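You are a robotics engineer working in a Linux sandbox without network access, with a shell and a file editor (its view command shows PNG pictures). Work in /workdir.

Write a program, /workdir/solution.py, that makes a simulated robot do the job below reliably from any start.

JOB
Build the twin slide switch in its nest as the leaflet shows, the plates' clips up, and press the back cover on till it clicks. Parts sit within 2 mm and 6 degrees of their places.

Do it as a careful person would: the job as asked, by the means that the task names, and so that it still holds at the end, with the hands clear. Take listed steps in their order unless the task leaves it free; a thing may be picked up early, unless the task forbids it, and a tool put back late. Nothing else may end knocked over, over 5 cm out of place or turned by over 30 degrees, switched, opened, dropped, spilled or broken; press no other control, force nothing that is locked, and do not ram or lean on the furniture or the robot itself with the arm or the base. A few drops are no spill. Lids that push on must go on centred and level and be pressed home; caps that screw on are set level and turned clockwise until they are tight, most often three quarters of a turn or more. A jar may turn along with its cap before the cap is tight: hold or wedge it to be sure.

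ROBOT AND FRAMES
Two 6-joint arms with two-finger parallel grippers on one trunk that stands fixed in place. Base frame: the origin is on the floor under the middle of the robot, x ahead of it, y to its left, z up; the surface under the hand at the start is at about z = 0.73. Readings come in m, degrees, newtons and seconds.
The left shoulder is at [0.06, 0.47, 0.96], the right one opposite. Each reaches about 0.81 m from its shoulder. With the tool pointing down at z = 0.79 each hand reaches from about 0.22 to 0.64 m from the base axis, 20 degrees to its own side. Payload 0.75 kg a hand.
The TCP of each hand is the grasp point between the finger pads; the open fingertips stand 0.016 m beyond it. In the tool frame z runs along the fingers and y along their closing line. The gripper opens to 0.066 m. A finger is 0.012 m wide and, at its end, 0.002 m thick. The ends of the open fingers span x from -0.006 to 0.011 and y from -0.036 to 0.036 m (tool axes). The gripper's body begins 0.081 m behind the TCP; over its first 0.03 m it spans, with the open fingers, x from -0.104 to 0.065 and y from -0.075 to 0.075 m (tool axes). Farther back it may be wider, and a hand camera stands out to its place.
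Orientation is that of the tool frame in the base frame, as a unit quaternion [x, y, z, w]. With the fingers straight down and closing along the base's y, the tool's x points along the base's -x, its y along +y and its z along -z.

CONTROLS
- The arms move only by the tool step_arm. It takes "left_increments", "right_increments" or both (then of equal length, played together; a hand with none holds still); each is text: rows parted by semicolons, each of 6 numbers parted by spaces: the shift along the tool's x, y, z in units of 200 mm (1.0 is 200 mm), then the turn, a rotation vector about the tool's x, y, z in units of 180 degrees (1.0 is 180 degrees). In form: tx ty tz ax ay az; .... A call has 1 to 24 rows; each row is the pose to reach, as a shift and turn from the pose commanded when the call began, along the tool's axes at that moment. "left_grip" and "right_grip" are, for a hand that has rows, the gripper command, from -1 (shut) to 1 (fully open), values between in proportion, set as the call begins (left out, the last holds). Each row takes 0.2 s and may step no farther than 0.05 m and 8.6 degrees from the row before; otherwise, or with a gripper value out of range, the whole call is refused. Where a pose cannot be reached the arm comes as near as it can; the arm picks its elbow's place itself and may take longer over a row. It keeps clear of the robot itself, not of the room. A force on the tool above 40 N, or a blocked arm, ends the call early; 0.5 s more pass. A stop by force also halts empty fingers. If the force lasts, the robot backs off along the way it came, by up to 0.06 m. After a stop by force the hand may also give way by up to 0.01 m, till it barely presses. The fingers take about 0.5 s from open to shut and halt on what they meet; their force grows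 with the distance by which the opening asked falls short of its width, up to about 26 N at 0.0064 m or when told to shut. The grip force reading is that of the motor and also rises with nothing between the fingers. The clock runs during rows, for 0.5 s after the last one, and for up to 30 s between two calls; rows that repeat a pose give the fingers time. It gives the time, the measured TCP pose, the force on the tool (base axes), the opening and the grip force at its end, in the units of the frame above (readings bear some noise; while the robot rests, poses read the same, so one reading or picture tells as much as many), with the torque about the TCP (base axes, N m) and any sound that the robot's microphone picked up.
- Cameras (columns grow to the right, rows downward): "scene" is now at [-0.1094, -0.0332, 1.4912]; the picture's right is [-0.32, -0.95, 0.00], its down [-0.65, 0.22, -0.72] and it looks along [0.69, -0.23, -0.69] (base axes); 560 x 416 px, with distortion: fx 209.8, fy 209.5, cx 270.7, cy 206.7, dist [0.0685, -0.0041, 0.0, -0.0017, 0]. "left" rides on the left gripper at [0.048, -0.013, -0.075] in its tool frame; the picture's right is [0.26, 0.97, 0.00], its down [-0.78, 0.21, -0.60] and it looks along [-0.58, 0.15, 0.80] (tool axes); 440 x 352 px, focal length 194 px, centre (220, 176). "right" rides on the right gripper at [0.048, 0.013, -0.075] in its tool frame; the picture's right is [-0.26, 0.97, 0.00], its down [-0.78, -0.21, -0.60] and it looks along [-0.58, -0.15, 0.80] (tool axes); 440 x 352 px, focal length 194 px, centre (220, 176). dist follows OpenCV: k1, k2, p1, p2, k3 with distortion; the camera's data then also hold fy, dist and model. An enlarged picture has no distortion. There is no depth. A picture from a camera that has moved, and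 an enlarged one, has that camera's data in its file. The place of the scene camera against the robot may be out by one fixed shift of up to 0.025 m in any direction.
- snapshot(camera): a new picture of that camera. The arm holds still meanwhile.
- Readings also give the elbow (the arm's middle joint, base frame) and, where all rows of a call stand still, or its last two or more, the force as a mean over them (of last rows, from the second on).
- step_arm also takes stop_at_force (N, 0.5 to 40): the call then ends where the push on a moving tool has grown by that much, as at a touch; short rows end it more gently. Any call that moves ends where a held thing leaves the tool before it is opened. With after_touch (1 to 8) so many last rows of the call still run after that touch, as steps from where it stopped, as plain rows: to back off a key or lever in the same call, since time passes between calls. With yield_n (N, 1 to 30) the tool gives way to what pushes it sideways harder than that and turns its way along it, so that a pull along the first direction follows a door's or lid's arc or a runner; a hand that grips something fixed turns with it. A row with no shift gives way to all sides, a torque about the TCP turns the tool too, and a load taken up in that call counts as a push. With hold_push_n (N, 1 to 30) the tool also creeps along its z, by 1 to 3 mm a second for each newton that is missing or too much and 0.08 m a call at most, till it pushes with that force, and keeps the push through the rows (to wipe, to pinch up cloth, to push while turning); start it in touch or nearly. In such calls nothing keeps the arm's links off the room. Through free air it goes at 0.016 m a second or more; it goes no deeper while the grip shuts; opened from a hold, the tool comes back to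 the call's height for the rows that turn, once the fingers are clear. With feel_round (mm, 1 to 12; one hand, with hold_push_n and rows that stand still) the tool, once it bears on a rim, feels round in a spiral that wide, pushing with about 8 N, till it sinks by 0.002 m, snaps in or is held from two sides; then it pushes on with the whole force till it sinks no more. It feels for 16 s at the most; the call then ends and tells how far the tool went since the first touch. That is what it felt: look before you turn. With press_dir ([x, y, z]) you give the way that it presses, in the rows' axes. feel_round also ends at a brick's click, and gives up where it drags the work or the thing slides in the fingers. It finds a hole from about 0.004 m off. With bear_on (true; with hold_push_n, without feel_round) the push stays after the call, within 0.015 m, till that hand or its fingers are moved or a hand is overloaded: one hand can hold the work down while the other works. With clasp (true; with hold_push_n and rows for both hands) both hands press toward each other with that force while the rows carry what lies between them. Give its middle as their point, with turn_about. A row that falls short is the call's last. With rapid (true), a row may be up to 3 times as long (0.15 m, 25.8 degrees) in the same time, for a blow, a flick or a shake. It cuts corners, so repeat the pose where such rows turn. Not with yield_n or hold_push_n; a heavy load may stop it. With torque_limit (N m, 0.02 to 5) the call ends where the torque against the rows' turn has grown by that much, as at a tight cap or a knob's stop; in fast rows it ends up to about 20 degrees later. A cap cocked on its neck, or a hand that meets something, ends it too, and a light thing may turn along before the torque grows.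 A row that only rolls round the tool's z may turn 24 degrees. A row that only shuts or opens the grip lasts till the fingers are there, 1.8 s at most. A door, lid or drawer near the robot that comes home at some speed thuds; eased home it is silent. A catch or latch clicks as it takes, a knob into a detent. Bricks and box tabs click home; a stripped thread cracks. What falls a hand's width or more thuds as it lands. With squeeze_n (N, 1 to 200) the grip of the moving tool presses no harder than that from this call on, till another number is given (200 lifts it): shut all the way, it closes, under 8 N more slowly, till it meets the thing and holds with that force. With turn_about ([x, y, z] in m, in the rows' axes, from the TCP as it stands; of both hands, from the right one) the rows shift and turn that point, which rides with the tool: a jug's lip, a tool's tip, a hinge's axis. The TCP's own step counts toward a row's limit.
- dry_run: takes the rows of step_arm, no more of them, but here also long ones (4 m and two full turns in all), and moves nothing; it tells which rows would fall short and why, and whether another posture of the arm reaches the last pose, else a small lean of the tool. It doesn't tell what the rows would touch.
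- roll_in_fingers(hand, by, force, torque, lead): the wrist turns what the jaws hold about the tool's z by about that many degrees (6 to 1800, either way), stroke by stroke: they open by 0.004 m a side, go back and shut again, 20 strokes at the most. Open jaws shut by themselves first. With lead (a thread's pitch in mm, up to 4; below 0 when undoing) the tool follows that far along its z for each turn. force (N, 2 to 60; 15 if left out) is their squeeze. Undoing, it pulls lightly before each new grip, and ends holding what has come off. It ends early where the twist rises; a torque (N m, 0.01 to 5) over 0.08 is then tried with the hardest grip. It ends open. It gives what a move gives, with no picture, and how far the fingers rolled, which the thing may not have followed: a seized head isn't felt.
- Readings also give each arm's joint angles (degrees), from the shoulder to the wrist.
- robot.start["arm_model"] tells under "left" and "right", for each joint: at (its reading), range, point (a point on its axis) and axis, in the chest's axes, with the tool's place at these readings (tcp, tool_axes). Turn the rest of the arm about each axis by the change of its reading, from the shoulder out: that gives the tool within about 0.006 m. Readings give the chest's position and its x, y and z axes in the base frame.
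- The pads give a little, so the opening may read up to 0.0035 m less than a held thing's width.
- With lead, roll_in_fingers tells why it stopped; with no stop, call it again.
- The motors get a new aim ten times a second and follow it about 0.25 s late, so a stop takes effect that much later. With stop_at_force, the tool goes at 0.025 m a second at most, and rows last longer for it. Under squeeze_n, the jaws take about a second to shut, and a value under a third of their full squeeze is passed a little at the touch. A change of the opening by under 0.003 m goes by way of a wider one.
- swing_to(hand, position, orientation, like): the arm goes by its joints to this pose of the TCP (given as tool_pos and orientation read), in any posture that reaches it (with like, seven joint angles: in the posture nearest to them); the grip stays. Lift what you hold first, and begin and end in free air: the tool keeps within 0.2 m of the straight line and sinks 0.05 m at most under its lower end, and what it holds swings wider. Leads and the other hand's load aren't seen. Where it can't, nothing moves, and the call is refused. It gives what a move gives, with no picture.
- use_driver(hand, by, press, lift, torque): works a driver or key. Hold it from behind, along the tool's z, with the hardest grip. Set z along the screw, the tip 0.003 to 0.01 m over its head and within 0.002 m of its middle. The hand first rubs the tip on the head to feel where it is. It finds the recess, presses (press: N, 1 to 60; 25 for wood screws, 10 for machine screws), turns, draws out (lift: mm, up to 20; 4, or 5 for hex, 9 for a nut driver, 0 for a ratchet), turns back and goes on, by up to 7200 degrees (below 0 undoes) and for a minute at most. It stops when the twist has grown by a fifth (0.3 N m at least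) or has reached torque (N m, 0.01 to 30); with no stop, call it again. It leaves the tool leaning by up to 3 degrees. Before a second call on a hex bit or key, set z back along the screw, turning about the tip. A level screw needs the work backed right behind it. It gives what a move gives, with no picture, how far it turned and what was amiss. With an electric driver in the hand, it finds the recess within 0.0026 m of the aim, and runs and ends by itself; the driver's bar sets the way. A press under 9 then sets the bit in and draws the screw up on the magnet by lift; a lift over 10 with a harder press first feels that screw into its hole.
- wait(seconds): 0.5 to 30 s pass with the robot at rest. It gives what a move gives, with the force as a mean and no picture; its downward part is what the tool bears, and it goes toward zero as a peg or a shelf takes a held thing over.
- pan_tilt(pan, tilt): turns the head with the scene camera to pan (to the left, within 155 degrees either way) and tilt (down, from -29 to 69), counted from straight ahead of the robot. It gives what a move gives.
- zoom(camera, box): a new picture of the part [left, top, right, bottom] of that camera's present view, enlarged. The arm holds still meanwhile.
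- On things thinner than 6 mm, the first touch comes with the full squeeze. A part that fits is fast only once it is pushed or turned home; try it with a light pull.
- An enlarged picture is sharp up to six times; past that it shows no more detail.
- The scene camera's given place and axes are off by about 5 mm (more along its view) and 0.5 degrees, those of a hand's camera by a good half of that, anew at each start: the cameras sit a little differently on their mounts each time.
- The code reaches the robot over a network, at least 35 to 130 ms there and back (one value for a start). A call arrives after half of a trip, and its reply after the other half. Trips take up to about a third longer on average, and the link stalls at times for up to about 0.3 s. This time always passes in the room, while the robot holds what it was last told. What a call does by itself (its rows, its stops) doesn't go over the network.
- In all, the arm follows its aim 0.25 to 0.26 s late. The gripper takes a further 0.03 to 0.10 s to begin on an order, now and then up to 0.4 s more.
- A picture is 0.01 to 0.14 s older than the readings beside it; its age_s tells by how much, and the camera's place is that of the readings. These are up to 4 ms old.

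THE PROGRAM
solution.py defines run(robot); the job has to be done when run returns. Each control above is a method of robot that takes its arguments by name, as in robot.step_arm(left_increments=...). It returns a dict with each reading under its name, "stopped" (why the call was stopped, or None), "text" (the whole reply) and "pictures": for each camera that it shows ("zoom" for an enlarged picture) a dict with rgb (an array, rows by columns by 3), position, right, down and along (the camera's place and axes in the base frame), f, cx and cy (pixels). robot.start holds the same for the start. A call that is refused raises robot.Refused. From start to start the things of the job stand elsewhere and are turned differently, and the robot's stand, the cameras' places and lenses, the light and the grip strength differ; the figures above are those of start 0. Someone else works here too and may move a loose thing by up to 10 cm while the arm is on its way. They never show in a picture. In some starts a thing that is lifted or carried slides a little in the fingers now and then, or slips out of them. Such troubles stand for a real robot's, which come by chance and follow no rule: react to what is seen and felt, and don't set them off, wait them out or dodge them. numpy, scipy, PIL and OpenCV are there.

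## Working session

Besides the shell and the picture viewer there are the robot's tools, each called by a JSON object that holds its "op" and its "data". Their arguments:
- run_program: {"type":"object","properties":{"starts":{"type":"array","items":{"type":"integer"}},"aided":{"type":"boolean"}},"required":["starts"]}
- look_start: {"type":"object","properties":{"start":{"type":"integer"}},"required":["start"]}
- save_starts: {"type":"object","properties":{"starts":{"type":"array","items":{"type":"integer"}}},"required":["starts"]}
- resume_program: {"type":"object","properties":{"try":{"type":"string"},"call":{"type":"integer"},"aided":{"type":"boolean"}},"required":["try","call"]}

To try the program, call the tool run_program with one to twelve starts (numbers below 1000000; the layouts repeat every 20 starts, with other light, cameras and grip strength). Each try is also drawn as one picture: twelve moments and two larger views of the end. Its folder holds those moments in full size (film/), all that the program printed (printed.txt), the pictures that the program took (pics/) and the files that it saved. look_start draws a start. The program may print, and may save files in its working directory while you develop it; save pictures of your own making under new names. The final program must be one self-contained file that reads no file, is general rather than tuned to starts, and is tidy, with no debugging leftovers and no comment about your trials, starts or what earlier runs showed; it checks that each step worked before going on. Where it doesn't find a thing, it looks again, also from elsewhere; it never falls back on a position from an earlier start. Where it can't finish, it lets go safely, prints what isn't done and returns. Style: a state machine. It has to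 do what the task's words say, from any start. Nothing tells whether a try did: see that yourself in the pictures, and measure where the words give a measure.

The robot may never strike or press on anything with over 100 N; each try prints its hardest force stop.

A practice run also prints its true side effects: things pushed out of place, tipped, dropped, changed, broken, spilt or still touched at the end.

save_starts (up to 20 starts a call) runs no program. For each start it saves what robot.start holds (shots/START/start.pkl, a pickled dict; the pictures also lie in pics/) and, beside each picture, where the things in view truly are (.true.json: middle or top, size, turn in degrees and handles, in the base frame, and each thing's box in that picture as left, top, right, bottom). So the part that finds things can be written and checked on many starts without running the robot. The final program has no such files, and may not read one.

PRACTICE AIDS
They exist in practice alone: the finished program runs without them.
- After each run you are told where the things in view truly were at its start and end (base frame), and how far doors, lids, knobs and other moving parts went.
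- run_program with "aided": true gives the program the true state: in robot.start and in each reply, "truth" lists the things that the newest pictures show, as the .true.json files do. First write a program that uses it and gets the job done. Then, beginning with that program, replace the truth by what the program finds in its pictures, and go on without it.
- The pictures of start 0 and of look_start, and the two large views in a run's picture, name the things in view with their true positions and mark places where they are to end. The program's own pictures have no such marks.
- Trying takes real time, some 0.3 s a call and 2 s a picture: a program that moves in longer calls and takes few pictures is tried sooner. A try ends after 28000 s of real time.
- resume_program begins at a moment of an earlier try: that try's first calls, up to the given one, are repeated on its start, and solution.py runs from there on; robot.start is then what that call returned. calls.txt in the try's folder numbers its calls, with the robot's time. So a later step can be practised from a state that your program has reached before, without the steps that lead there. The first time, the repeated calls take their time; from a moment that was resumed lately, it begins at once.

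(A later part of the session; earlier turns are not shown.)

```bash
cd /workdir; cat src/p3_vision.py
```

```text
# ---------------------------------------------------------------- seeing

# A pose, how well the picture bears it out, the share of its edges in view, and the pose's covariance.
Sighting = namedtuple('Sighting', 'pose quality seen doubt', defaults=(0.0, 0.0, np.eye(6)))
QUALITY = attrgetter('quality')


class Picture:
    """An undistorted picture and the pose of its camera."""

    def __init__(self, data):
        self.rgb = np.asarray(data['rgb'])[..., :3].astype(np.float32)
        self.size = np.array(self.rgb.shape[1::-1])
        self.focal, self.middle = data['f'], np.array([data['cx'], data['cy']]) - 0.5
        self.pose = shift(data['position'])
        axes = np.array([data['right'], data['down'], data['along']]).T
        self.pose[:3, :3] = Rotation.from_matrix(axes).as_matrix()
        self.smooth = cv2.GaussianBlur(self.rgb, (0, 0), 0.8)
        self.maps = None

    @property
    def eye(self):
        return self.pose[:3, 3]

    def pixels(self, points):
        local = apply(inverse(self.pose), points)
        return self.middle + self.focal * local[..., :2] / np.maximum(local[..., 2:], 0.005)

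    def scale(self, point):
        """The size of a pixel at a point."""
        return (point - self.eye) @ self.pose[:3, 2] / self.focal

    def rays(self, pixels):
        flat = (pixels - self.middle) / self.focal
        return np.concatenate([flat, np.ones_like(flat[..., :1])], -1) @ self.pose[:3, :3].T

    def ground(self, pixels, height):
        rays = self.rays(pixels)
        return self.eye + rays * (height - self.eye[2]) / rays[..., 2:]

    def slide(self, pose, point, rise):
        """The pose, moved along the line of sight to a point till it has risen by that much."""
        return shift((self.eye - point) * rise / (self.eye - point)[2]) @ pose

    def shows(self, pixels, border=3):
        return np.all((pixels > border) & (pixels < self.size - 1 - border), -1)

    def silhouette(self, things, grow=0):
        """A mask of the (shape, pose) pairs, grown by some pixels."""
        mask = np.zeros(self.rgb.shape[:2], np.uint8)
        for shape, pose in things:
            for corners in self.pixels(apply(pose, shape.corners)):
                hull = cv2.convexHull(np.round(corners * 8).astype(np.int32))
                cv2.fillConvexPoly(mask, hull, 1, shift=3)
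        return cv2.dilate(mask, np.ones((2 * int(grow) + 1,) * 2, np.uint8)) > 0

    def colour(self, name):
        """How much each pixel has the named colour, judged against the green mat around it."""
        if self.maps is None:
            logs = np.log(self.smooth + 8)
            tone = np.dstack([logs.mean(2), logs[..., 0] - logs[..., 1], logs[..., 2] - logs[..., 1]])
            greenish = (tone[..., 1] < -0.07) & (tone[..., 1] > -0.36) & (tone[..., 2] < -0.03)
            usual = np.median(tone[greenish], 0) if greenish.mean() > 0.02 else np.array([4.8, -0.17, -0.16])
            weight = (norm((tone - usual) * [0.12, 1, 1]) < 0.08).astype(np.float32)[..., None]
            sums = cv2.resize(np.dstack([tone * weight, weight]), None, fx=1 / 8, fy=1 / 8, interpolation=cv2.INTER_AREA)
            sums = cv2.resize(cv2.GaussianBlur(sums, (0, 0), 5), tuple(self.size))
            light, a, b = np.moveaxis(tone - (sums[..., :3] + 0.02 * usual) / (sums[..., 3:] + 0.02), 2, 0)
            strength, hue = np.hypot(a - 0.16, b - 0.14), np.arctan2(b - 0.14, a - 0.16) / DEG
            greyness = 0.78 * a + 0.62 * b
            dull = ramp(-strength, -0.22, 0.1)
            warm = ramp(strength, 0.2, 0.12) * ramp(hue, -85, 20) * ramp(-hue, -30, 20)
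            maps = {'green': ramp(-greyness, 0.13, 0.1),
                    'red': warm * ramp(hue, -19, 10),
                    'brown': warm * ramp(-hue, 17, 10),
                    'dark': np.maximum(dull * ramp(greyness, 0.09, 0.08) * ramp(-light, 0, 0.4), ramp(-light, 1.1, 0.4)),
                    'pale': dull * ramp(greyness, 0.075, 0.07) * ramp(light, -0.6, 0.4),
                    'mat': ramp(-np.hypot(a, b), -0.11, 0.08) * ramp(light, -1.1, 0.3)}
            self.maps = {key: value.astype(np.float32) for key, value in maps.items()}
        return self.maps[name]


def zoom(robot, camera, pose, points):
    """An enlarged picture of the points, by a camera that has about this pose."""
    view = robot.start['pictures'][camera]
    size = np.array(np.shape(view['rgb'])[1::-1])
    local = apply(inverse(pose), np.reshape(points, (-1, 3)))
    flat = local[:, :2] / np.maximum(local[:, 2:], 0.02)
    pixels = np.clip(view['f'] * flat + (view['cx'], view['cy']), 0, size)
    half = np.clip(np.max(np.ptp(pixels, axis=0) / size), 1 / 6, 1) * size / 2
    middle = np.clip((pixels.min(0) + pixels.max(0)) / 2, half, size - half)
    box = np.round(np.r_[middle - half, middle + half]).astype(int).tolist()
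    return Picture(robot.zoom(camera=camera, box=box)['pictures']['zoom'])


def cube(centre, half):
    return centre + half * np.array(list(product((-1, 1), repeat=3)))


def sample(image, pixels):
    pixels = pixels.astype(np.float32)
    return cv2.remap(image, pixels[..., 0], pixels[..., 1], cv2.INTER_LINEAR, borderMode=cv2.BORDER_REPLICATE)


def edges_in_view(picture, shape, pose, others):
    """The shape's edge points that the picture shows, and their share of those that it could show."""
    points, along, weight = shape.face.edges(apply(inverse(pose), picture.eye))
    world = apply(pose, points)
    keep = picture.shows(picture.pixels(world))
    for other, other_pose in others:
        back = inverse(other_pose)
        grow = 0.6 * MM if isinstance(other, Fingers) else 0.3 * MM
        keep &= ~other.hides(apply(back, world), apply(back, picture.eye), grow)
    return points[keep], along[keep], weight[keep], weight[keep].sum() / max(weight.sum(), 1e-9)


def edge_normals(picture, pose, points, along):
    pixels = picture.pixels(apply(pose, points))
    tangent = picture.pixels(apply(pose, points + 0.1 * MM * along)) - pixels
    return pixels, tangent[:, ::-1] * [-1, 1] / (norm(tangent)[:, None] + 1e-12)


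def nearest_edges(picture, pixels, normals, reach, colour, outline):
    """For each pixel, the distance along its normal to a picture edge and that edge's contrast.
    The normals point outward, and on the outline an edge where the thing's colour ends is preferred."""
    steps = np.arange(-np.ceil(reach) - 1, np.ceil(reach) + 1.5, 0.5)
    lines = pixels[:, None] + normals[:, None] * steps[:, None]
    tangent = (normals[:, ::-1] * [1, -1])[:, None]
    profile = sum(sample(picture.smooth, lines + side * tangent) for side in (-2, 0, 2)) / 3
    slope = norm(profile[:, 2:] - profile[:, :-2]) / np.sqrt(profile[:, 1:-1].mean(2) / 100 + 0.1)
    peaks = (slope[:, 1:-1] >= slope[:, 2:]) & (slope[:, 1:-1] > slope[:, :-2])
    inner, outer = (sample(picture.colour(colour), lines[:, 2:-2] + side * normals[:, None]) for side in (-2, 2))
    liking = np.exp(1.5 * outline[:, None] * (inner - outer) - (steps[2:-2] / reach) ** 2)
    best = np.argmax(np.sqrt(slope[:, 1:-1]) * peaks * liking, 1)
    row = np.arange(len(pixels))
    a, b, c = (slope[row, best + k] for k in range(3))
    return steps[best + 2] + np.clip(0.25 * (a - c) / np.minimum(a - 2 * b + c, -1e-6), -1, 1), b * peaks[row, best]


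def fit(picture, shape, colour, pose, spread, others=(), reach=2.5, prior=None, axes=np.eye(3)):
    """Draws a pose onto the picture's edges within reach (mm). The spread says how far the pose
    may lie from the prior: along the axes in mm, then about them in degrees."""
    prior = pose if prior is None else prior
    stiffness = 1 / (np.array(spread) * UNITS) ** 2
    scale = picture.scale(apply(pose, shape.centre))
    wide, tight = max(reach * MM / scale, 2.5), max(0.5 * MM / scale, 1.5)
    for span in np.maximum(np.geomspace(wide, 0.7 * tight, 8), tight):
        points, along, weight, seen = edges_in_view(picture, shape, pose, others)
        if len(points) < 12:
            return Sighting(pose)
        pixels, normals = edge_normals(picture, pose, points, along)
        miss, contrast = nearest_edges(picture, pixels, normals, span, colour, weight == 1)
        centre, world = apply(pose, shape.centre), apply(pose, points)
        push = np.c_[normals * picture.focal, -np.sum(normals * (pixels - picture.middle), 1)]
        push = push @ picture.pose[:3, :3].T / (picture.scale(world) * picture.focal)[:, None]
        rates = np.c_[push @ axes, np.cross(world - centre, push) @ axes]
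        astray = np.r_[(centre - apply(prior, shape.centre)) @ axes, rotvec(pose @ inverse(prior)) @ axes]
        trust = 0.25 * weight * np.minimum(contrast / 12, 1) / (1 + (0.35 * MM / scale) ** 2)
        step = np.zeros(6)
        for width in (0.7, 0.4, 0.3):
            w = trust / (1 + ((miss - rates @ step) / (width * span)) ** 2) ** 2
            evidence = rates.T @ (rates * w[:, None])
            step = np.linalg.solve(evidence + np.diag(stiffness), rates.T @ (w * miss) - stiffness * astray)
        pose = shift(axes @ step[:3]) @ turn(axes @ step[3:], centre) @ pose
    found = ramp(contrast, 4, 4) * np.exp(-((miss - rates @ step) / (0.7 * tight)) ** 2)
    return Sighting(pose, np.sum(weight * found) / weight.sum(), seen, inverse(evidence + np.eye(6)))


def measure(picture, shape, colour, poses, spread, others, axes=np.eye(3), wide=(4, 4, 4, 10, 10, 10), least=0.65):
    """Fits a thing close to one of the poses that it should have, or within the wide spread of the
    first if that matches clearly better and moves its edges by the least distance (mm)."""
    pose, centre = poses[0], apply(poses[0], shape.centre)
    near = max((fit(picture, shape, colour, start, spread, others, 2.0, axes=axes) for start in poses), key=QUALITY)
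    starts = [near.pose, shift(wide[2] * MM * axes[:, 2]) @ pose]
    starts += [turn(side * wide[3 + k] * DEG * axes[:, k], centre) @ pose for k in (0, 1) for side in (-1.2, 1.2)]
    far = max((fit(picture, shape, colour, start, wide, others, 3.5, pose, axes) for start in starts), key=QUALITY)
    points, along, weight, _ = edges_in_view(picture, shape, near.pose, others)
    pixels, normals = edge_normals(picture, near.pose, points, along)
    apart = np.sum((picture.pixels(apply(far.pose, points)) - pixels) * normals, 1) * picture.scale(centre)
    apart = np.sqrt(np.sum(weight * apart ** 2) / max(weight.sum(), 1))
    dbg('    near %.2f far %.2f apart %.2f' % (near.quality, far.quality, apart / MM), np.r_[(apply(far.pose, shape.centre) - apply(near.pose, shape.centre)) @ axes, rotvec(far.pose @ inverse(near.pose)) @ axes] / UNITS)  #DBG
    return far if far.quality > near.quality + 0.12 and apart > least * MM else near


def colour_match(picture, shape, pose, colour, others):
    """How much more of the colour lies inside the shape's outline than just outside it, on its worst sides."""
    centre = apply(pose, shape.centre)
    band = max(2.5 * MM / picture.scale(centre), 2)
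    inside, outside = picture.silhouette([(shape.face, pose)]), ~picture.silhouette([(shape, pose)])
    depth, distance = (cv2.distanceTransform(mask.astype(np.uint8), cv2.DIST_L2, 3) for mask in (inside, outside))
    v, u = np.nonzero((depth + distance > 1) & (depth + distance <= 1 + band))
    keep = np.ones(len(u), bool)
    for other, other_pose in others if len(u) else ():
        if norm(apply(other_pose, other.centre) - centre) < 0.15:
            back = inverse(other_pose)
            near = picture.eye + picture.rays(np.c_[u, v]) * picture.scale(centre) * picture.focal
            keep &= ~other.hides(apply(back, near), apply(back, picture.eye), 0.6 * MM)
    u, v = u[keep], v[keep]
    column, row = picture.pixels(centre)
    sector = (np.arctan2(v - row, u - column) // (np.pi / 4)) % 8
    amount, within = picture.colour(colour)[v, u], inside[v, u]
    contrasts = np.sort([amount[(sector == k) & within].mean() - amount[(sector == k) & ~within].mean()
                         for k in range(8) if min(np.sum((sector == k) & within), np.sum((sector == k) & ~within)) > 5])
    return (contrasts.mean() + contrasts[:2].mean()) / 2 if len(contrasts) > 2 else 0.0


def match_templates(picture, shape, colour, poses, radius, others):
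    """Slides each pose across the picture by up to the radius; gives (score, pose) for its best place."""
    centre = apply(poses[0], shape.centre)
    cell = max(0.9 * MM, picture.scale(centre))
    shrink, span = picture.scale(centre) / cell, int(radius / cell) + 1
    half = span + int(1.6 * shape.radius / cell) + 12
    origin = picture.pixels(centre) * shrink - half
    grid = (np.dstack(np.mgrid[:2 * half + 1, :2 * half + 1][::-1]) + origin) / shrink
    blocked = picture.silhouette([(other, pose) for other, pose in others
                                  if isinstance(other, Fingers) or apply(pose, other.centre)[2] > centre[2] + 25 * MM], 2 / shrink)
    free = picture.shows(grid, 1) & (sample(blocked.astype(np.float32), grid) < 0.5)
    patch = sample(cv2.GaussianBlur(picture.rgb, (0, 0), 0.7 / shrink), grid)
    dx, dy = (cv2.Sobel(np.sqrt(patch + 10), cv2.CV_32F, *order) / 8 for order in ((1, 0), (0, 1)))
    size = np.sqrt(np.sum(dx * dx + dy * dy, 2)) + 1e-6
    maps = []
    for heading in np.arange(12) * np.pi / 12:
        agree = (norm(dx * np.cos(heading) + dy * np.sin(heading)) / size) ** 8 * np.minimum(size / 0.4, 1)
        agree = cv2.dilate(np.where(free, agree, 0.3).astype(np.float32), np.ones((3, 3), np.uint8))
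        maps.append(cv2.GaussianBlur(agree, (0, 0), 0.9))
    maps.append(np.where(free, sample(picture.colour(colour), grid), 0.35).astype(np.float32))
    windows = np.lib.stride_tricks.sliding_window_view(np.array(maps), (2 * span + 1,) * 2, (1, 2))
    probes = np.mgrid[-1:1:19j, -1:1:19j].reshape(2, -1).T * (shape.radius + 3 * MM) / picture.scale(centre)
    results = []
    for pose in poses:
        middle, back = apply(pose, shape.centre), inverse(pose)
        eye = apply(back, picture.eye)
        points, along, weight = shape.face.edges(eye, 1 + len(shape.face.point) // 170)
        pixels, normals = edge_normals(picture, pose, points, along)
        layer = np.round(np.arctan2(normals[:, 1], normals[:, 0]) / np.pi * 12).astype(int) % 12
        spots = picture.pixels(middle) + probes
        far = apply(back, picture.eye + 3 * picture.rays(spots))
        inside = shape.hides(far, eye)
        ring = shape.hides(far, eye, 3.5 * MM) & ~inside
        pixels = np.r_[pixels, spots[inside], spots[ring]]
        layer = np.r_[layer, np.full(inside.sum() + ring.sum(), 12)]
        weight = np.r_[weight / weight.sum(), inside[inside] * 0.6 / inside.sum(), ring[ring] * -0.6 / ring.sum()]
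        u, v = np.clip(np.round(pixels * shrink - origin).astype(int) - span, 0, 2 * (half - span)).T
        score = np.tensordot(weight.astype(np.float32), windows[layer, v, u], 1)
        best = np.array(np.unravel_index(score.argmax(), score.shape))[::-1] - span
        moved = picture.ground(picture.pixels(middle) + best / shrink, middle[2])
        results.append((score.max(), shift(moved - middle) @ pose))
    return results


def search(picture, shape, colour, poses, radius, spread, others=(), tries=5):
    """The best sighting of a shape that lies within the radius of one of the poses."""
    results = sorted(match_templates(picture, shape, colour, poses, radius, others), key=lambda r: -r[0])
    best, tried = Sighting(poses[0]), []
    for score, pose in results:
        if len(tried) == tries or score < 0.7 * results[0][0]:
            break
        if any(angle(pose, old) < 12 * DEG and norm(pose[:3, 3] - old[:3, 3]) < 5 * MM for old in tried):
            continue
        tried.append(pose)
        found = fit(picture, shape, colour, pose, spread, others, 3.5)
        quality = 0.6 * found.quality + 0.4 * colour_match(picture, shape, found.pose, colour, others)
        best = max(best, found._replace(quality=quality * min(1, 0.3 + found.seen)), key=QUALITY)
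    return best
```

```bash
cd /workdir; cat src/p4_arm.py
```

```text
# ---------------------------------------------------------------- the arms

class Trouble(Exception):
    """A step didn't work."""


class Arm:
    """One arm with its soft joints and its hand camera.

    The true joint angles differ from their readings, and the arm's base from its place on the map.
    A Kalman filter learns these biases from every sight of a known thing. Public poses are true poses.
    """
    LIMITS = np.array([[-168, -98, 2, -168, 15, -168], [168, 68.5, 170, 168, 120, 168]]) * DEG
    STIFFNESS = np.array([170, 170, 250, 60, 60, 30])
    REACH = 0.597
    OPEN = 66 * MM
    RUN_UP = 21 * MM

    def __init__(self, robot, side):
        self.robot, self.side = robot, side
        model = robot.start['arm_model'][side]
        shoulder, elbow, wrist = np.array(model['point'])[[1, 3, 5]]
        self.shoulder = shoulder + robot.start['chest position']
        self.upper, self.lower, self.hand = norm(np.array([elbow - shoulder, wrist - elbow, model['tcp'] - wrist]))
        ahead = (wrist - shoulder) * [1, 1, 0]
        self.bend = np.arctan2((elbow - shoulder) @ ahead / norm(ahead), (elbow - shoulder)[2]) - model['at'][1] * DEG
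        self.signs = np.array([-1, 1, 1, -1, 1, -1]) if side == 'left' else np.ones(6)
        self.bias = np.zeros(9)
        self.doubt = np.diag(np.r_[np.array([0.7, 0.6, 0.8, 2, 1.2, 2]) * DEG, np.array([15, 15, 1]) * MM] ** 2)
        self.extra_lag = np.zeros((2, 6))
        self.command = self.aim = self.travel = None
        self.heard_click = False
        self.note(robot.start)
        self.mount = inverse(self.read) @ Picture(robot.start['pictures'][side]).pose
        self.camera = self.mount

    # kinematics

    def forward(self, q):
        """The read pose of the tool at these joint angles, and its Jacobian."""
        links = (shift(self.shoulder), np.eye(4), shift(self.upper * turn(self.bend * Y)[:3, 2]),
                 shift(self.lower * Z), np.eye(4), np.eye(4))
        pose, axes, pivots = np.eye(4), [], []
        for link, axis, value in zip(links, (Z, Y, Y, Z, Y, Z), q):
            pose = pose @ link @ turn(value * axis)
            axes.append(pose[:3, :3] @ axis)
            pivots.append(pose[:3, 3])
        pose = pose @ shift(self.hand * Z)
        return pose, np.c_[np.cross(axes, pose[:3, 3] - pivots), axes].T

    def joints(self, poses):
        """The joint angles for any number of true poses, and the wrist's distance from the shoulder."""
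        axes = poses[..., :3, :3]
        wrist = poses[..., :3, 3] - self.bias[6:] - self.hand * axes[..., 2] - self.shoulder
        reach = norm(wrist)
        cosine = (np.minimum(reach, self.REACH + 5 * MM) ** 2 - self.upper ** 2 - self.lower ** 2)
        elbow = np.arccos(np.clip(cosine / (2 * self.upper * self.lower), -1, 1))
        yaw = np.arctan2(wrist[..., 1], wrist[..., 0])
        raised = np.arccos(wrist[..., 2] / reach) - np.arctan2(self.lower * np.sin(elbow),
                                                               self.upper + self.lower * np.cos(elbow))
        ahead = np.stack([np.cos(yaw), np.sin(yaw), 0 * yaw], -1)
        sin, cos = np.sin(raised + elbow)[..., None], np.cos(raised + elbow)[..., None]
        M = np.stack([ahead * cos - Z * sin, np.cross(Z, ahead), ahead * sin + Z * cos], -2) @ axes
        q = np.stack([yaw, raised - self.bend, elbow + self.bend, np.arctan2(M[..., 1, 2], M[..., 0, 2]),
                      np.arccos(np.clip(M[..., 2, 2], -1, 1)), np.arctan2(M[..., 2, 1], -M[..., 2, 0])], -1)
        return q - self.bias[:6], reach

    def strain(self, poses):
        """How awkward poses are for this arm; infinite where it can't take them."""
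        q, reach = self.joints(poses)
        within = np.all((q > self.LIMITS[0]) & (q < self.LIMITS[1]), -1) & (reach < self.REACH) & (reach > 0.27)
        eye = (poses @ self.mount[:, 3])[..., :3] - poses[..., :3, 3]
        awkward = np.stack([(reach - 0.56) / 0.03, (q[..., 1] / DEG - 62) / 6, (np.abs(q[..., 5]) / DEG - 150) / 20,
                            np.arccos(np.clip(-poses[..., 2, 2], -1, 1)) / (35 * DEG), (0.85 - eye[..., 2] / norm(eye)) / 0.3])
        return np.where(within, np.sum(np.maximum(awkward, 0) ** 2, 0), np.inf)

    def true(self, q):
        return shift(self.bias[6:]) @ self.forward(q + self.bias[:6])[0]

    @property
    def pose(self):
        return self.true(self.q)

    def sway(self, point):
        """How the biases move a point that is seen from the hand, and how they turn the view."""
        rates = self.forward(self.q + self.bias[:6])[1]
        rates[:3] += np.cross(rates[3:].T, point - self.pose[:3, 3]).T
        return np.c_[rates, np.eye(6, 3)]

    def spread(self, point):
        """How far a thing at that point may seem shifted (mm) and turned (degrees) to the hand's camera."""
        rates = self.sway(point)
        return np.sqrt(np.diag(rates @ self.doubt @ rates.T)) / UNITS

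    def learn(self, seen, known, doubt):
        """Corrects the biases by a thing that was seen in one pose and is known to have another.
        Tells whether the two agree well enough to be believed."""
        rates, miss = self.sway(seen[:3, 3]), difference(known, seen)
        weight = inverse(rates @ self.doubt @ rates.T + doubt)
        dbg('  learn', self.side, miss / UNITS, 'chi %.0f' % (miss @ weight @ miss), 'sd', np.sqrt(np.diag(doubt)) / UNITS)  #DBG
        if miss @ weight @ miss > 40:
            self.doubt *= 2
            return False
        gain = self.doubt @ rates.T @ weight
        self.bias += gain @ miss
        self.doubt += np.diag(np.r_[[0.05 * DEG] * 6, [0.2 * MM] * 3] ** 2) - gain @ rates @ self.doubt
        dbg('    bias', self.bias[:6] / DEG, self.bias[6:] / MM)  #DBG
        return True

    # readings and pictures

    def note(self, reply):
        self.heard_click |= any(sound in str(reply.get('heard')) for sound in ('snap', 'click'))
        dbg('  HEARD', reply['heard']) if reply.get('heard') else None  #DBG
        self.gap = reply[f'{self.side}_finger_gap']
        self.read = shift(reply[f'{self.side}_tool_pos'])
        self.read[:3, :3] = Rotation.from_quat(reply[f'{self.side}_orientation']).as_matrix()
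        q = np.delete(reply[f'{self.side}_joint angles'], 2) * DEG * self.signs
        pose, jacobian = self.forward(q)
        self.q = q + least_change(jacobian, difference(self.read, pose), 0.03 * MM, 0.04 * DEG, np.full(6, 0.04 * DEG))

    def look(self, points):
        self.note(self.robot.wait(seconds=0.5))
        picture = zoom(self.robot, self.side, self.pose @ self.mount, points)
        picture.pose = self.pose @ self.camera
        return picture

    def fingers(self):
        return Fingers(self.gap), self.pose

    def calibrate(self):
        """Finds out where the camera sits on its mount, from a picture of the fingers."""
        fingers = Fingers(self.gap)
        picture = self.look(apply(self.pose, fingers.point[fingers.point[:, 2] > -12 * MM] * [1.3, 1.15, 1.5]))
        starts = [self.pose @ shift(3 * MM * step) for step in np.r_[[0 * X], np.eye(3), -np.eye(3)]]
        spread = (4, 4, 4, 0.25, 0.25, 0.25)
        found = max((fit(picture, fingers, 'dark', pose, spread, reach=4, prior=self.pose) for pose in starts), key=QUALITY)
        if found.quality > 0.4:
            self.camera = inverse(found.pose) @ picture.pose
        return found.quality > 0.4

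    # moves

    def lag(self, q, way):
        """How far the command must lie beyond the joints to move them each way (-1, 1) or to hold them (0)."""
        lever = self.forward(q)[1][2]
        upper, lower = np.sin(q[1] + self.bend), np.sin(q[1] + q[2])
        sag = np.array([0, -0.68 - 1.14 * upper, 0.31 - 0.76 * lower, 1.75 * lever[3], 1.55 * lever[4], 0])
        friction = np.array([0.15, 0.75 + 0.6 * upper, 0.35, 0.15, 0.25, 0.13])
        return (sag + way * friction) * DEG + ((1 - way) * self.extra_lag[0] + (1 + way) * self.extra_lag[1]) / 2

    def swing(self, q):
        pose = self.forward(q)[0]
        reply = self.robot.swing_to(hand=self.side, position=pose[:3, 3].tolist(),
                                    orientation=Rotation.from_matrix(pose[:3, :3]).as_quat().tolist(),
                                    like=np.insert(q * self.signs / DEG, 2, 0).tolist())
        self.command = pose
        self.check(reply)

    def check(self, reply):
        self.note(reply)
        if reply['stopped']:
            dbg('  STOPPED', reply['stopped'])  #DBG
            raise Trouble(f'the {self.side} arm was held up')

    def relax(self):
        """Commands the joints to stay where they are, so that they neither creep nor press."""
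        self.swing(self.q + self.lag(self.q, 0))

    def play(self, commands, **options):
        """Sends commanded poses as rows of step_arm."""
        rows = []
        for before, after in zip([self.command] + commands, commands):
            count = 1 + int(max(norm(after[:3, 3] - before[:3, 3]) / 0.045, angle(after, before) / (8.3 * DEG)))
            rows += [blend(before, after, (k + 1) / count) for k in range(count)]
        for first in range(0, len(rows), 24):
            steps = [inverse(self.command) @ row for row in rows[first:first + 24]]
            text = '; '.join(' '.join(f'{v:.7f}' for v in np.r_[T[:3, 3] / 0.2, rotvec(T) / np.pi]) for T in steps)
            reply = self.robot.step_arm(**{f'{self.side}_increments': text}, **options)
            self.command = self.command @ steps[-1]
            self.check(reply)

    def glide(self, path, **options):
        """Follows true poses with the joints' friction taken up, and comes to rest at the last."""
        joints = self.joints(np.array(path))[0]
        ways = np.clip(np.diff(np.r_[[self.q], joints], axis=0) / (0.03 * DEG), -1, 1)
        stops = [(self.q, ways[0]), *zip(joints, ways), *[(joints[-1], ways[-1])] * 2, (joints[-1], 0)]
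        self.play([self.forward(q + self.lag(q, way))[0] for q, way in stops], **options)

    def line(self, target, step=8 * MM, **options):
        start = self.pose
        count = 1 + int(max(norm(target[:3, 3] - start[:3, 3]) / step, angle(target, start) / (4 * DEG)))
        self.glide([blend(start, target, (k + 1) / count) for k in range(count)], **options)

    def rise(self, height, **options):
        self.line(shift(height * Z) @ self.pose, **options)

    def lower_to(self, target, learn=0.0):
        """Comes straight down onto a nearby pose, as exactly as the arm can.

        A joint only keeps a steady lag behind its command while it turns, so all six are kept turning,
        the quick wrist joints as little as that allows. In free air, a share of the miss can be learnt.
        """
        self.aim = self.joints(target)[0]
        rates = self.forward(self.aim)[1]
        travels = np.array([(yaw, 0, elbow, 0, 0, 0) for yaw in (-0.4, -0.25, 0.25, 0.4) for elbow in np.arange(-4, -1.1, 0.2)]) * DEG
        travels[:, [1, 3, 4]] = np.linalg.solve(rates[:3, [1, 3, 4]], (-self.RUN_UP * Z - travels @ rates[:3].T).T).T
        wrist = np.abs(travels[:, 3:5]) / DEG
        travel = self.travel = travels[np.argmin(norm(wrist) + 4 * np.maximum(0.7 - wrist, 0).sum(1) - 0.1 * travels[:, 2] / DEG)]
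        roll = rates[5] @ travel / -rates[5, 5]
        travel[5] = np.copysign(max(abs(roll), 0.6 * DEG), roll)
        way = np.sign(travel)
        self.swing(self.aim - travel + self.lag(self.aim, -way))
        self.swing(self.aim + self.lag(self.aim, way))
        if learn:
            dbg('  swing end', difference(self.pose, target) / UNITS)  #DBG
            self.note(self.robot.wait(seconds=0.5))
            self.extra_lag += learn * np.array([way < 0, way > 0]) * np.clip(self.aim - self.q, -DEG, DEG)
        dbg('  lower_to miss', difference(self.pose, target) / UNITS, 'q', np.round(self.q / DEG), 'travel', travel / DEG)  #DBG

    def touch_down(self, depth):
        """Carries the last descent on in small steps, till the tool has sunk by that depth or is held up."""
        floor = self.pose[2, 3] - depth
        while self.pose[2, 3] > floor:
            before = self.read[2, 3]
            self.aim = self.aim + self.travel * 3 * MM / self.RUN_UP
            self.swing(self.aim + self.lag(self.aim, np.sign(self.travel)))
            dbg('  sink miss', difference(self.read, self.forward(self.aim)[0]) / UNITS)  #DBG
            if self.read[2, 3] > max(before - 1.2 * MM, self.forward(self.aim)[0][2, 3] + 6.5 * MM):
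                break

    def bearing(self, q, force):
        """The joint command with which a tool that is held up at q pushes straight down with about that force."""
        torques = self.forward(q)[1][2] * -force
        return q + self.lag(q, np.clip(2 * torques, -1, 1)) + torques / self.STIFFNESS

    def press(self, q, force):
        self.play([self.forward(self.bearing(q, force))[0]] * 3)

    def rub(self, middle, moves, force):
        """Bears down lightly while the wrist leads the tool through moves (x, y, twist) about a pose."""
        q = self.joints(middle)[0]
        turns = np.linalg.solve(self.forward(q)[1][[0, 1, 5], 3:], np.transpose(moves)).T
        self.play([self.forward(self.bearing(q, force) + np.r_[0, 0, 0, wrist])[0] for wrist in turns])
        self.aim = self.q

    def circle(self, middle, radius):
        """Rubs once round a pose, so that a part on a rim slips in."""
        phase = np.arange(11) * np.pi / 4 + radius / MM * 4
        self.rub(middle, np.c_[radius * np.cos(phase), radius * np.sin(phase), 0.8 * DEG * np.sin(1.7 * phase)], 1.5)

    def sweep(self, middle, way, lead, width, force):
        """Rubs to and fro along a line in ever shorter strokes. In spite of friction, they end at the lead."""
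        rows = np.arange(1, 23 if width < 5 * MM else 47)
        strokes = np.minimum(1.2 * (1 - rows / rows[-1]), 1) * width * np.sin(rows * np.pi / 4)
        self.rub(middle, np.outer(lead + np.r_[strokes, 0, 0], way * (1, 1, 0)), force)

    def jaws(self, gap):
        """Opens or shuts the fingers where the tool stands."""
        self.play([self.command], **self.grip(gap))

    def grip(self, gap):
        return {f'{self.side}_grip': float(np.clip(2 * gap / self.OPEN - 1, -1, 1))}


def least_change(jacobian, miss, shift_slack, turn_slack, freedom):
    """The joint change that makes up a miss of the tool, by weighted least squares."""
    rates = jacobian * freedom
    return freedom * (rates.T @ np.linalg.solve(rates @ rates.T + np.diag(np.repeat([shift_slack, turn_slack], 3) ** 2), miss))
```

```bash
cd /workdir; cat src/p5_plan.py
```

```text
# ---------------------------------------------------------------- kinds of things and their grasps

# Where to grip, in a part's frame (mm): the closing line, the width there, the point that the fingers
# aim at, how low and how far past that point their tips may go, the range of leans (degrees, counted
# toward the camera's side), a cost, and whether the part can be seated when it is held like this.
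Hold = namedtuple('Hold', 'closing width aim floor depth leans cost final', defaults=(0, False))


class Kind:
    """A kind of thing: its looks, the ways it can lie (tilts in degrees) and a table of grasps."""

    def __init__(self, name, shape, colour, tilts=((0, 0),), holds=()):
        self.name, self.shape, self.colour = name, shape, colour
        self.rests = [self.grounded(turn(np.r_[tilt, 0] * DEG) @ shift(-shape.centre), 0) for tilt in tilts]
        grasps = []
        for hold in holds:
            for lean, flip in product(np.arange(hold.leans[0], hold.leans[1] + 1, 5) * DEG, (1, -1)):
                along = np.cross(flip * hold.closing, Z) * np.sin(lean) - Z * np.cos(lean)
                room = (hold.aim[2] - hold.floor) * MM - Fingers.HALF_WIDTH * abs(np.sin(lean))
                depth = min(room / max(np.cos(lean), 0.01), hold.depth * MM) if abs(lean) < 60 * DEG else hold.depth * MM
                pose = shift(np.array(hold.aim) * MM + depth * along)
                pose[:3, :3] = np.array([np.cross(flip * hold.closing, along), flip * hold.closing, along]).T
                grasps.append((pose @ shift(-Fingers.TIP), hold.width * MM, hold.cost, hold.final))
        if grasps:
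            self.grasps, self.widths, self.costs, self.finals = map(np.array, zip(*grasps))

    def bottom(self, pose):
        return apply(pose, self.shape.corners)[..., 2].min()

    def grounded(self, pose, height):
        """The pose, raised or lowered till the lowest corner has this height."""
        return above(pose, height - self.bottom(pose))

    def lying(self, spot, rests=None, step=15):
        """Poses at a spot, for each way of lying and each heading."""
        return [shift(spot) @ turn(heading * DEG * Z) @ rest for rest in (self.rests if rests is None else rests)
                for heading in range(0, 180 if rest[2, 2] > 0.99 and self.shape is not PLATE else 360, step)]

    def levelled(self, pose):
        """The pose, turned into the nearest way of lying if there is one within a few degrees."""
        ups = [(rest @ flip)[2, :3] for rest in self.rests for flip in (np.eye(4), HALF_TURN)]
        up = pose[:3, :3] @ max(ups, key=lambda u: u @ pose[2, :3])
        return turn(np.cross(up, Z), apply(pose, self.shape.centre)) @ pose if up[2] > np.cos(9 * DEG) else pose


class Thing:
    """A thing on the map. Its slack says how far off its pose may be (mm, degrees)."""

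    def __init__(self, kind, pose):
        self.kind, self.pose = kind, pose
        self.slack = np.array([6, 6, 0.7, 0.4, 0.4, 3])

    @property
    def centre(self):
        return apply(self.pose, self.kind.shape.centre)

    @property
    def body(self):
        return self.kind.shape, self.pose


FRAME_HOLDS = (Hold(X, 54, (0, 0, 14), 7, 7, (-45, 45), final=True),
               *(Hold(Y, 58.6, (x, 0, 14), 7, 7, (-45, 45), 3) for x in (-19.5, 19.5)))
SLIDER_HOLDS = (Hold(Y, 16.8, (0, 0, 22), 15.5, 6, (-80, 80), final=True),
                Hold(Y, 16.8, (0, 0, 25), 17.5, 6, (-30, 30), 2, final=True),
                Hold(X, 42, (0, 0, 19), 13, 3, (-140, 140), 1))
PLATE_HOLDS = (Hold(Y, 16.9, (0, 0, 4.5), 0.3, 4.2, (-35, 35), final=True),
               Hold(X, 37.2, (0, 0, 2.4), 0.3, 2.1, (-55, 55), 1))
TERMINAL_HOLDS = (Hold(Y, 16.8, (0, 0, 5), 1, 4, (-45, 45), final=True),
                  Hold(X, 46.8, (0, 0, 4.2), 1, 3, (-100, 100), 1))
COVER_HOLDS = (Hold(X, 58.6, (0, 0, 17), 11, 6, (5, 45), final=True),
               Hold(X, 58.6, (0, 0, 17), 11, 6, (-45, 0)), Hold(Y, 63.4, (0, 0, 17), 11, 6, (-45, 45), 12))
SLIDER_TILTS = ((0, 0), (0, 40), (90, 0), (180, 0))
THE_NEST = Kind('nest', NEST, 'pale')
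THE_RACK = Kind('rack', RACK, 'brown')
THE_HOLDER = Kind('holder', HOLDER, 'brown')
THE_FRAME = Kind('frame', FRAME, 'dark', holds=FRAME_HOLDS)
RED_SLIDER = Kind('red slider', SLIDER, 'red', SLIDER_TILTS, SLIDER_HOLDS)
GREEN_SLIDER = Kind('green slider', SLIDER, 'green', SLIDER_TILTS, SLIDER_HOLDS)
A_PLATE = Kind('switch plate', PLATE, 'pale', ((0, 0), (40, 0), (-40, 0)), PLATE_HOLDS)
A_TERMINAL = Kind('terminal block', TERMINAL, 'brown', ((0, 0), (90, 0)), TERMINAL_HOLDS)
THE_COVER = Kind('back cover', COVER, 'pale', holds=COVER_HOLDS)

# The leaflet's steps, in mm: each part's seat across the nest and over its foot, the heights at which the
# part enters and is let go, how much higher than that it is still sure to be in, how far it may lie off its
# seat along the channels, and how far a fault must move its edges in a picture to be believed.
# The nest's y points away from the robot, and a plate's x toward its clip.
Step = namedtuple('Step', 'kind across height entry release margin play notice')
STEPS = (Step(THE_FRAME, 0, 15.8, 18.8, 15.8, 1.8, 2, 0.65),
         *(Step(kind, across, 5.6, 22.4, 15.5, 1.8, 4, 1.2) for kind, across in ((RED_SLIDER, 18), (GREEN_SLIDER, -18))),
         *(Step(A_PLATE, across, 27.6, 36.4, 27.6, 4.5, 0.9, 0.15) for across in (18, -18)),
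         *(Step(A_TERMINAL, across, 33, 36.4, 33, 1.8, 2, 0.65) for across in (18, -18)),
         Step(THE_COVER, 0, 21.4, 36.4, 22, 4.5, np.inf, 0.65))


# ---------------------------------------------------------------- the map of the bench

class Bench:
    """What the scene camera has found on the bench, and how high things stand everywhere."""
    CORNER, CELLS = np.array([0.12, -0.66]), (720, 1320)
    GRID = CORNER + np.dstack(np.mgrid[:CELLS[0]:2, :CELLS[1]:2]) * MM

    def __init__(self, robot):
        self.robot = robot
        self.fixtures, self.seated, self.loose = [], [], []
        self.letdowns = []  # kinds and places that were mapped but proved of no use
        self.camera, self.overview, self.close_ups = None, None, {}
        self.clutter = np.zeros(self.CELLS, np.float32)
        self.mat = np.ones(self.GRID.shape[:2], bool)

    @property
    def things(self):
        return self.fixtures + self.seated + self.loose

    def bodies(self, without=None):
        return [thing.body for thing in self.things if thing is not without]

    def close_up(self, spot):
        """The enlarged picture of the patch of bench that the spot lies in."""
        patch = min(product((0.33, 0.55), (-0.36, -0.12, 0.12, 0.36)), key=lambda middle: norm(middle - spot[:2]))
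        if patch not in self.close_ups:
            self.close_ups[patch] = zoom(self.robot, 'scene', self.camera, cube(np.r_[patch, BENCH], 30 * MM))
        return self.close_ups[patch]

    def from_above(self, image, height):
        return sample(image, self.overview.pixels(np.dstack([self.GRID, np.full(self.GRID.shape[:2], BENCH + height)])))

    def blobs(self, kind):
        """Spots where the overview shows the kind's colour, the likeliest first."""
        overview = self.overview
        known = [thing.body for thing in self.things if thing not in self.fixtures or thing.kind.colour == kind.colour]
        colour = self.from_above(overview.colour(kind.colour) * ~overview.silhouette(known, 1), kind.shape.centre[2] + 4 * MM)
        ground = self.from_above(np.maximum(overview.colour('mat'), overview.silhouette(self.bodies(), 1)), 0)
        size = kind.shape.radius / (5 * MM)
        score = cv2.GaussianBlur(colour, (0, 0), size) - cv2.GaussianBlur(colour, (0, 0), size * 2)
        score *= ramp(cv2.GaussianBlur(ground, (0, 0), size * 3), 0.3, 0.3)
        score *= np.all(np.abs(self.GRID - (0.45, 0)) < (0.26, 0.54), 2)
        peaks = (score == cv2.dilate(score, np.ones((int(size) * 4 + 1,) * 2, np.uint8))) & (score > 0.04)
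        return self.GRID[peaks][np.argsort(-score[peaks])]

    def find(self, kind):
        """Looks closely at the likeliest spots for one more thing of a kind."""
        best, least = None, -np.inf
        for x, y in self.blobs(kind)[:8]:
            spot = np.array([x, y, self.ground(x, y)])
            picture = self.close_up(spot)
            found = search(picture, kind.shape, kind.colour, kind.lying(spot), 12 * MM + kind.shape.radius / 4,
                           (20, 20, 12, 2, 2, 10), self.bodies())
            thing = Thing(kind, kind.levelled(found.pose))
            poses = [picture.slide(thing.pose, thing.centre, level - kind.bottom(thing.pose)) for level in self.levels(spot)]
            thing.pose = min(poses, key=lambda pose: self.misfit(kind.shape, pose) - pose[2, 3] / 100)
            score = found.quality - 0.2 * sum(other is kind and norm(thing.centre - place) < 20 * MM for other, place in self.letdowns)
            if found.quality > 0.35 and score > least and all(norm(thing.centre - other.centre) > 12 * MM for other in self.loose):
                best, least = thing, score
            if least > 0.78:
                break
        return [best] if best else []

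    def survey(self, kinds, pan):
        """Maps the fixtures, one loose thing for each of the kinds, and whatever else is in the way."""
        self.robot.pan_tilt(pan=pan, tilt=50)
        self.camera = Picture(self.robot.snapshot(camera='scene')['pictures']['scene']).pose
        overview = zoom(self.robot, 'scene', self.camera, [(x, y, BENCH) for x in (0.35, 0.7) for y in (-0.5, 0.5)])
        self.overview, self.close_ups, self.loose = overview, {}, []
        if not self.fixtures:
            self.fixtures = self.find(THE_NEST)
        for kind in (THE_RACK, THE_HOLDER):
            if self.fixtures and kind not in [thing.kind for thing in self.fixtures]:
                self.fixtures += self.find(kind)
        for thing in self.fixtures:
            thing.pose = facing_away(thing.pose)
        for kind in sorted(kinds, key=lambda kind: -kind.shape.radius):
            self.loose += self.find(kind)
        free = cv2.medianBlur(np.maximum(overview.colour('mat'), overview.silhouette(self.bodies(), 3)), 5)
        self.mat = self.from_above(free, 0) > 0.4
        solid, clutter = np.maximum.accumulate(self.mat), np.zeros(self.mat.shape, np.float32)
        for height in np.array([2, 8, 16, 26, 40, 60, 90, 130, 200]) * MM:
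            solid = solid & (self.from_above(free, height) < 0.4)
            clutter[solid] = height
        self.clutter = cv2.resize(clutter, self.CELLS[::-1], interpolation=cv2.INTER_NEAREST)

    @property
    def nest(self):
        return self.fixtures[0]

    def support(self, point, margin=0.0):
        """The fixture under a point, if any."""
        for thing in self.fixtures:
            if np.all(np.abs(apply(inverse(thing.pose), point))[:2] < thing.kind.shape.high.max(0)[:2] + margin):
                return thing

    def move(self, thing, pose):
        """Corrects a thing's pose, along with those of the things on it."""
        riders = [other for other in self.seated + self.loose if self.support(other.centre) is thing]
        correction = pose @ inverse(thing.pose)
        for other in [thing] + riders:
            other.pose = correction @ other.pose

    def ground(self, x, y):
        """The height of the bench or of a fixture's top at a spot."""
        thing = self.support((x, y, BENCH))
        if thing is None:
            return BENCH
        shape, local = thing.kind.shape, apply(inverse(thing.pose), (x, y, BENCH))
        under = np.all((shape.low - 2 * MM < local)[:, :2] & (local < shape.high + 2 * MM)[:, :2], 1)
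        return BENCH + shape.high[under, 2].max(initial=0)

    def levels(self, point):
        """The heights at which a thing may lie around a point."""
        fixture = self.support(point, 8 * MM)
        return BENCH + np.unique(np.r_[0, fixture.kind.shape.high[:, 2] if fixture else 0])

    def misfit(self, shape, pose):
        """By how much more than a trifle a loose thing would float or cut into what it lies on."""
        points = apply(pose, shape.point)
        gaps = [points[:, 2] - BENCH]
        for thing in self.fixtures + self.seated:
            other, there = thing.body
            if norm(thing.centre - pose[:3, 3]) < 0.1:
                gaps += [other.distance(apply(inverse(there), points)), shape.distance(apply(inverse(pose) @ there, other.point))]
        gap = np.concatenate(gaps).min()
        return max(gap - 2 * MM, -2 * (gap + MM), 0)

    def relief(self, without=None):
        """The heights of the known things over the bench, on a grid of millimetres."""
        heights = np.zeros(self.CELLS, np.float32)
        boxes = [corners for shape, pose in self.bodies(without) for corners in apply(pose, shape.corners)]
        for corners in sorted(boxes, key=lambda c: c[:, 2].max()):
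            cells = np.round((corners[:, :2] - self.CORNER)[:, ::-1] / MM * 8).astype(np.int32)
            cv2.fillConvexPoly(heights, cv2.convexHull(cells), float(corners[:, 2].max() - BENCH), shift=3)
        return heights

    def free_spots(self, without):
        """Bare spots on the mat within reach of both arms, of the left and of the right."""
        bare = self.mat & (self.relief(without)[::2, ::2] == 0)
        room = np.minimum(cv2.distanceTransform(bare.astype(np.uint8), cv2.DIST_L2, 5) * 2 * MM, 70 * MM)
        return [np.r_[self.GRID.reshape(-1, 2)[np.argmax(room - 0.2 * norm(self.GRID - wish))], BENCH]
                for wish in ((0.33, 0), (0.38, 0.2), (0.38, -0.2))]


# ---------------------------------------------------------------- planning

def hand_points():
    """Points on the shut hand in the tool frame: x, y, z, the finger's side, and the room they need."""
    rows = [(x, side * y, 16 - back, side, 0.05 * back) for side in (-1, 1) for back in (0, 4, 8, 13, 20, 30, 45, 65)
            for x in (-1.8 - 0.367 * back, 3, 8 + 0.198 * back) for y in (0.1 * back, 1.5 + 0.45 * back)]
    rows += [(x, y, -81, 0, 6) for x in (-25, 25) for y in (-75, -50, 50, 75)]
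    rows += [(x, y, -81, 0, 6) for x in (-104, -80, -55, 45, 65) for y in (-28, 0, 28)]
    rows += [(x, y, z, 0, 6) for z in (-125, -200) for x, y in ((-104, 0), (65, 0), (0, -75), (0, 75))]
    return np.array(rows) * [MM, MM, MM, 1, MM]


def pointing(offset):
    """Poses of the tool, with all headings, leans and rolls, that bring a point of its frame to the origin."""
    return np.array([turn(heading * DEG * Z) @ turn((180 + lean) * DEG * Y) @ turn(roll * DEG * Z) @ shift(-offset)
                     for heading in range(0, 360, 20) for lean in range(5, 50, 5) for roll in range(0, 360, 30)])


class Space:
    """The room that a hand has among the things on the bench and before the robot's own deck."""
    HAND = hand_points()
    DECK_EDGE, DECK_HEIGHT = 0.21, 0.13

    def __init__(self, bench, without=None):
        relief = bench.relief(without)
        relief[:int((self.DECK_EDGE - bench.CORNER[0]) / MM)] = self.DECK_HEIGHT
        self.close, self.near, self.far = (cv2.dilate(heights, cv2.getStructuringElement(cv2.MORPH_ELLIPSE, (size, size)))
                                           for heights, size in ((relief, 3), (relief, 9), (np.maximum(relief, bench.clutter), 21)))
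        self.clutter = bench.clutter

    def depths(self, points, poses, maps):
        """How deep the points of the tool lie under each map, at each pose (mm)."""
        world = points @ np.swapaxes(poses[:, :3, :3], 1, 2) + poses[:, None, :3, 3]
        u, v = np.clip(np.round((world[..., :2] - Bench.CORNER) / MM).astype(int), 0, np.array(Bench.CELLS) - 1).T
        return [(BENCH + heights[u, v].T - world[..., 2]) / MM for heights in maps]

    def cost(self, arm, poses, gaps):
        """What it costs the arm to come down onto each pose with the fingers that far apart."""
        cost = arm.strain(poses)
        able = np.isfinite(cost)
        points = self.HAND[:, :3] + np.broadcast_to(gaps, cost.shape)[able][:, None, None] / 2 * self.HAND[:, 3:4] * Y
        close, near, clutter = (np.maximum((depth + self.HAND[:, 4] / MM).max(1), 0)
                                for depth in self.depths(points, poses[able], (self.close, self.near, self.clutter)))
        cost[able] += np.where(close < 4, 3 * close, np.inf) + 0.15 * np.minimum(near, 8) + 0.2 * np.minimum(clutter, 40)
        return cost

    def path(self, arm, target):
        """A way to a pose through free air: by the joints, lifted and drawn in as far as is needed."""
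        start, goal = arm.q, arm.joints(target)[0]
        count = 3 + int(np.max(np.abs(goal - start) / DEG / (2.8, 3, 5, 6, 6, 6.5)))
        shares = np.interp(np.arange(1, count + 1), (0, 1, count - 1, count), (0, 0.5 / (count - 1), 1 - 0.5 / (count - 1), 1))
        direct = np.array([arm.true(start + share * (goal - start)) for share in shares])
        inward = (arm.shoulder - direct[:, :3, 3]) * [1, 1, 0]
        hump = np.minimum(2 * np.sin(np.pi * shares), 1)[:, None]
        points = np.r_[self.HAND[:, :3] + arm.gap / 2 * self.HAND[:, 3:4] * Y, cube(15 * MM * Z, 25 * MM)]
        options = []
        for lift, pull in product((0, 20, 45, 80), (10, 50, 100)):
            path = direct.copy()
            path[:, :3, 3] += hump * (lift * Z + pull * inward / norm(inward)[:, None]) * MM
            crowding = np.maximum(self.depths(points, path, [self.far])[0].max(1) + 15, 0).sum()
            options.append((crowding + 30 * np.isinf(arm.strain(path)).sum() + 0.1 * (lift + pull), path))
        return list(min(options, key=lambda option: option[0])[1])


Pick = namedtuple('Pick', 'cost arm pose grasp width opening final')


class Route:
    """The cheapest ways to get a part to its seat, if need be by laying it down and gripping it anew."""
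    REGRASP = 4.0

    def __init__(self, bench, arms, part, seats):
        self.arms, self.part, self.kind, self.seats = arms, part, part.kind, np.reshape(seats, (-1, 4, 4))
        self.space = Space(bench, part)
        kind, spots = part.kind, bench.free_spots(part)
        poses = sum((kind.lying(spot, kind.rests[:1], 30) for spot in spots), kind.lying(spots[0], kind.rests[1:], 30))
        self.stops = np.array([pose @ flip for pose in poses for flip in (np.eye(4), HALF_TURN)])
        upright = self.stops[:, 2, 2] > 0.99
        self.toll = np.where(upright, self.REGRASP, 2 * self.REGRASP)
        at_stop = np.array([self.space.cost(arm, self.stops[:, None] @ kind.grasps, kind.widths + 10 * MM) for arm in arms])
        at_seat = np.array([self.seat_costs(arm, kind.grasps, kind.widths, kind.finals).min(0, initial=np.inf)
                            for arm in arms])
        self.from_stop = np.where(upright, 100.0 if len(seats) else 0.0, 200.0)
        for _ in range(3):
            self.onward = np.minimum(at_seat, (at_stop + (self.toll + self.from_stop)[:, None]).min(1))
            self.from_stop = np.minimum(self.from_stop, (at_stop + kind.costs + self.onward[:, None]).min((0, 2)))

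    def seat_costs(self, arm, grasps, widths, allowed):
        return np.where(allowed, 1.5 * self.space.cost(arm, self.seats[:, None] @ grasps, widths + 4 * MM), np.inf)

    def best_pick(self, pose, present=None, doubt=0):
        """The best grasp of the part where it lies, with a liking for the present arm and its pose."""
        kind, picks = self.kind, []
        for (arm, onward), slant, room in product(zip(self.arms, self.onward), (0, -7, 7), (12, 6)):
            poses = pose @ kind.grasps @ turn(slant * DEG * X, Fingers.TIP) @ shift(-0.06 * abs(slant) * MM * Z)
            openings = np.minimum(kind.widths + room * MM, Arm.OPEN)
            costs = (self.space.cost(arm, poses, openings) + kind.costs + onward + 0.9 * abs(slant) + 0.15 * (12 - room)
                     + np.where(np.abs((pose @ kind.grasps)[:, 2, 1]) < 0.26, 0, np.inf))
            if present is not None:
                turned = np.array([angle(T, present.pose) for T in poses])
                costs += np.minimum(turned / (20 * DEG), 1.5) if arm is present else 2
            k = costs.argmin()
            picks.append(Pick(costs[k] + doubt, arm, poses[k], kind.grasps[k], kind.widths[k], openings[k], kind.finals[k]))
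        return min(picks, key=lambda pick: pick.cost)

    def destination(self, arm, grasp, width, may_seat):
        """Where a part that is held like this should go, if need be back to where it lay:
        its pose there, and whether that is its seat."""
        at_seat = self.seat_costs(arm, grasp[None], width, may_seat)[:, 0]
        at_stop = self.space.cost(arm, self.stops @ grasp, width + 10 * MM) + self.toll + self.from_stop
        best = np.r_[at_seat, at_stop, 1000].argmin()
        return np.r_[self.seats, self.stops, [self.part.pose]][best], best < len(at_seat)
```

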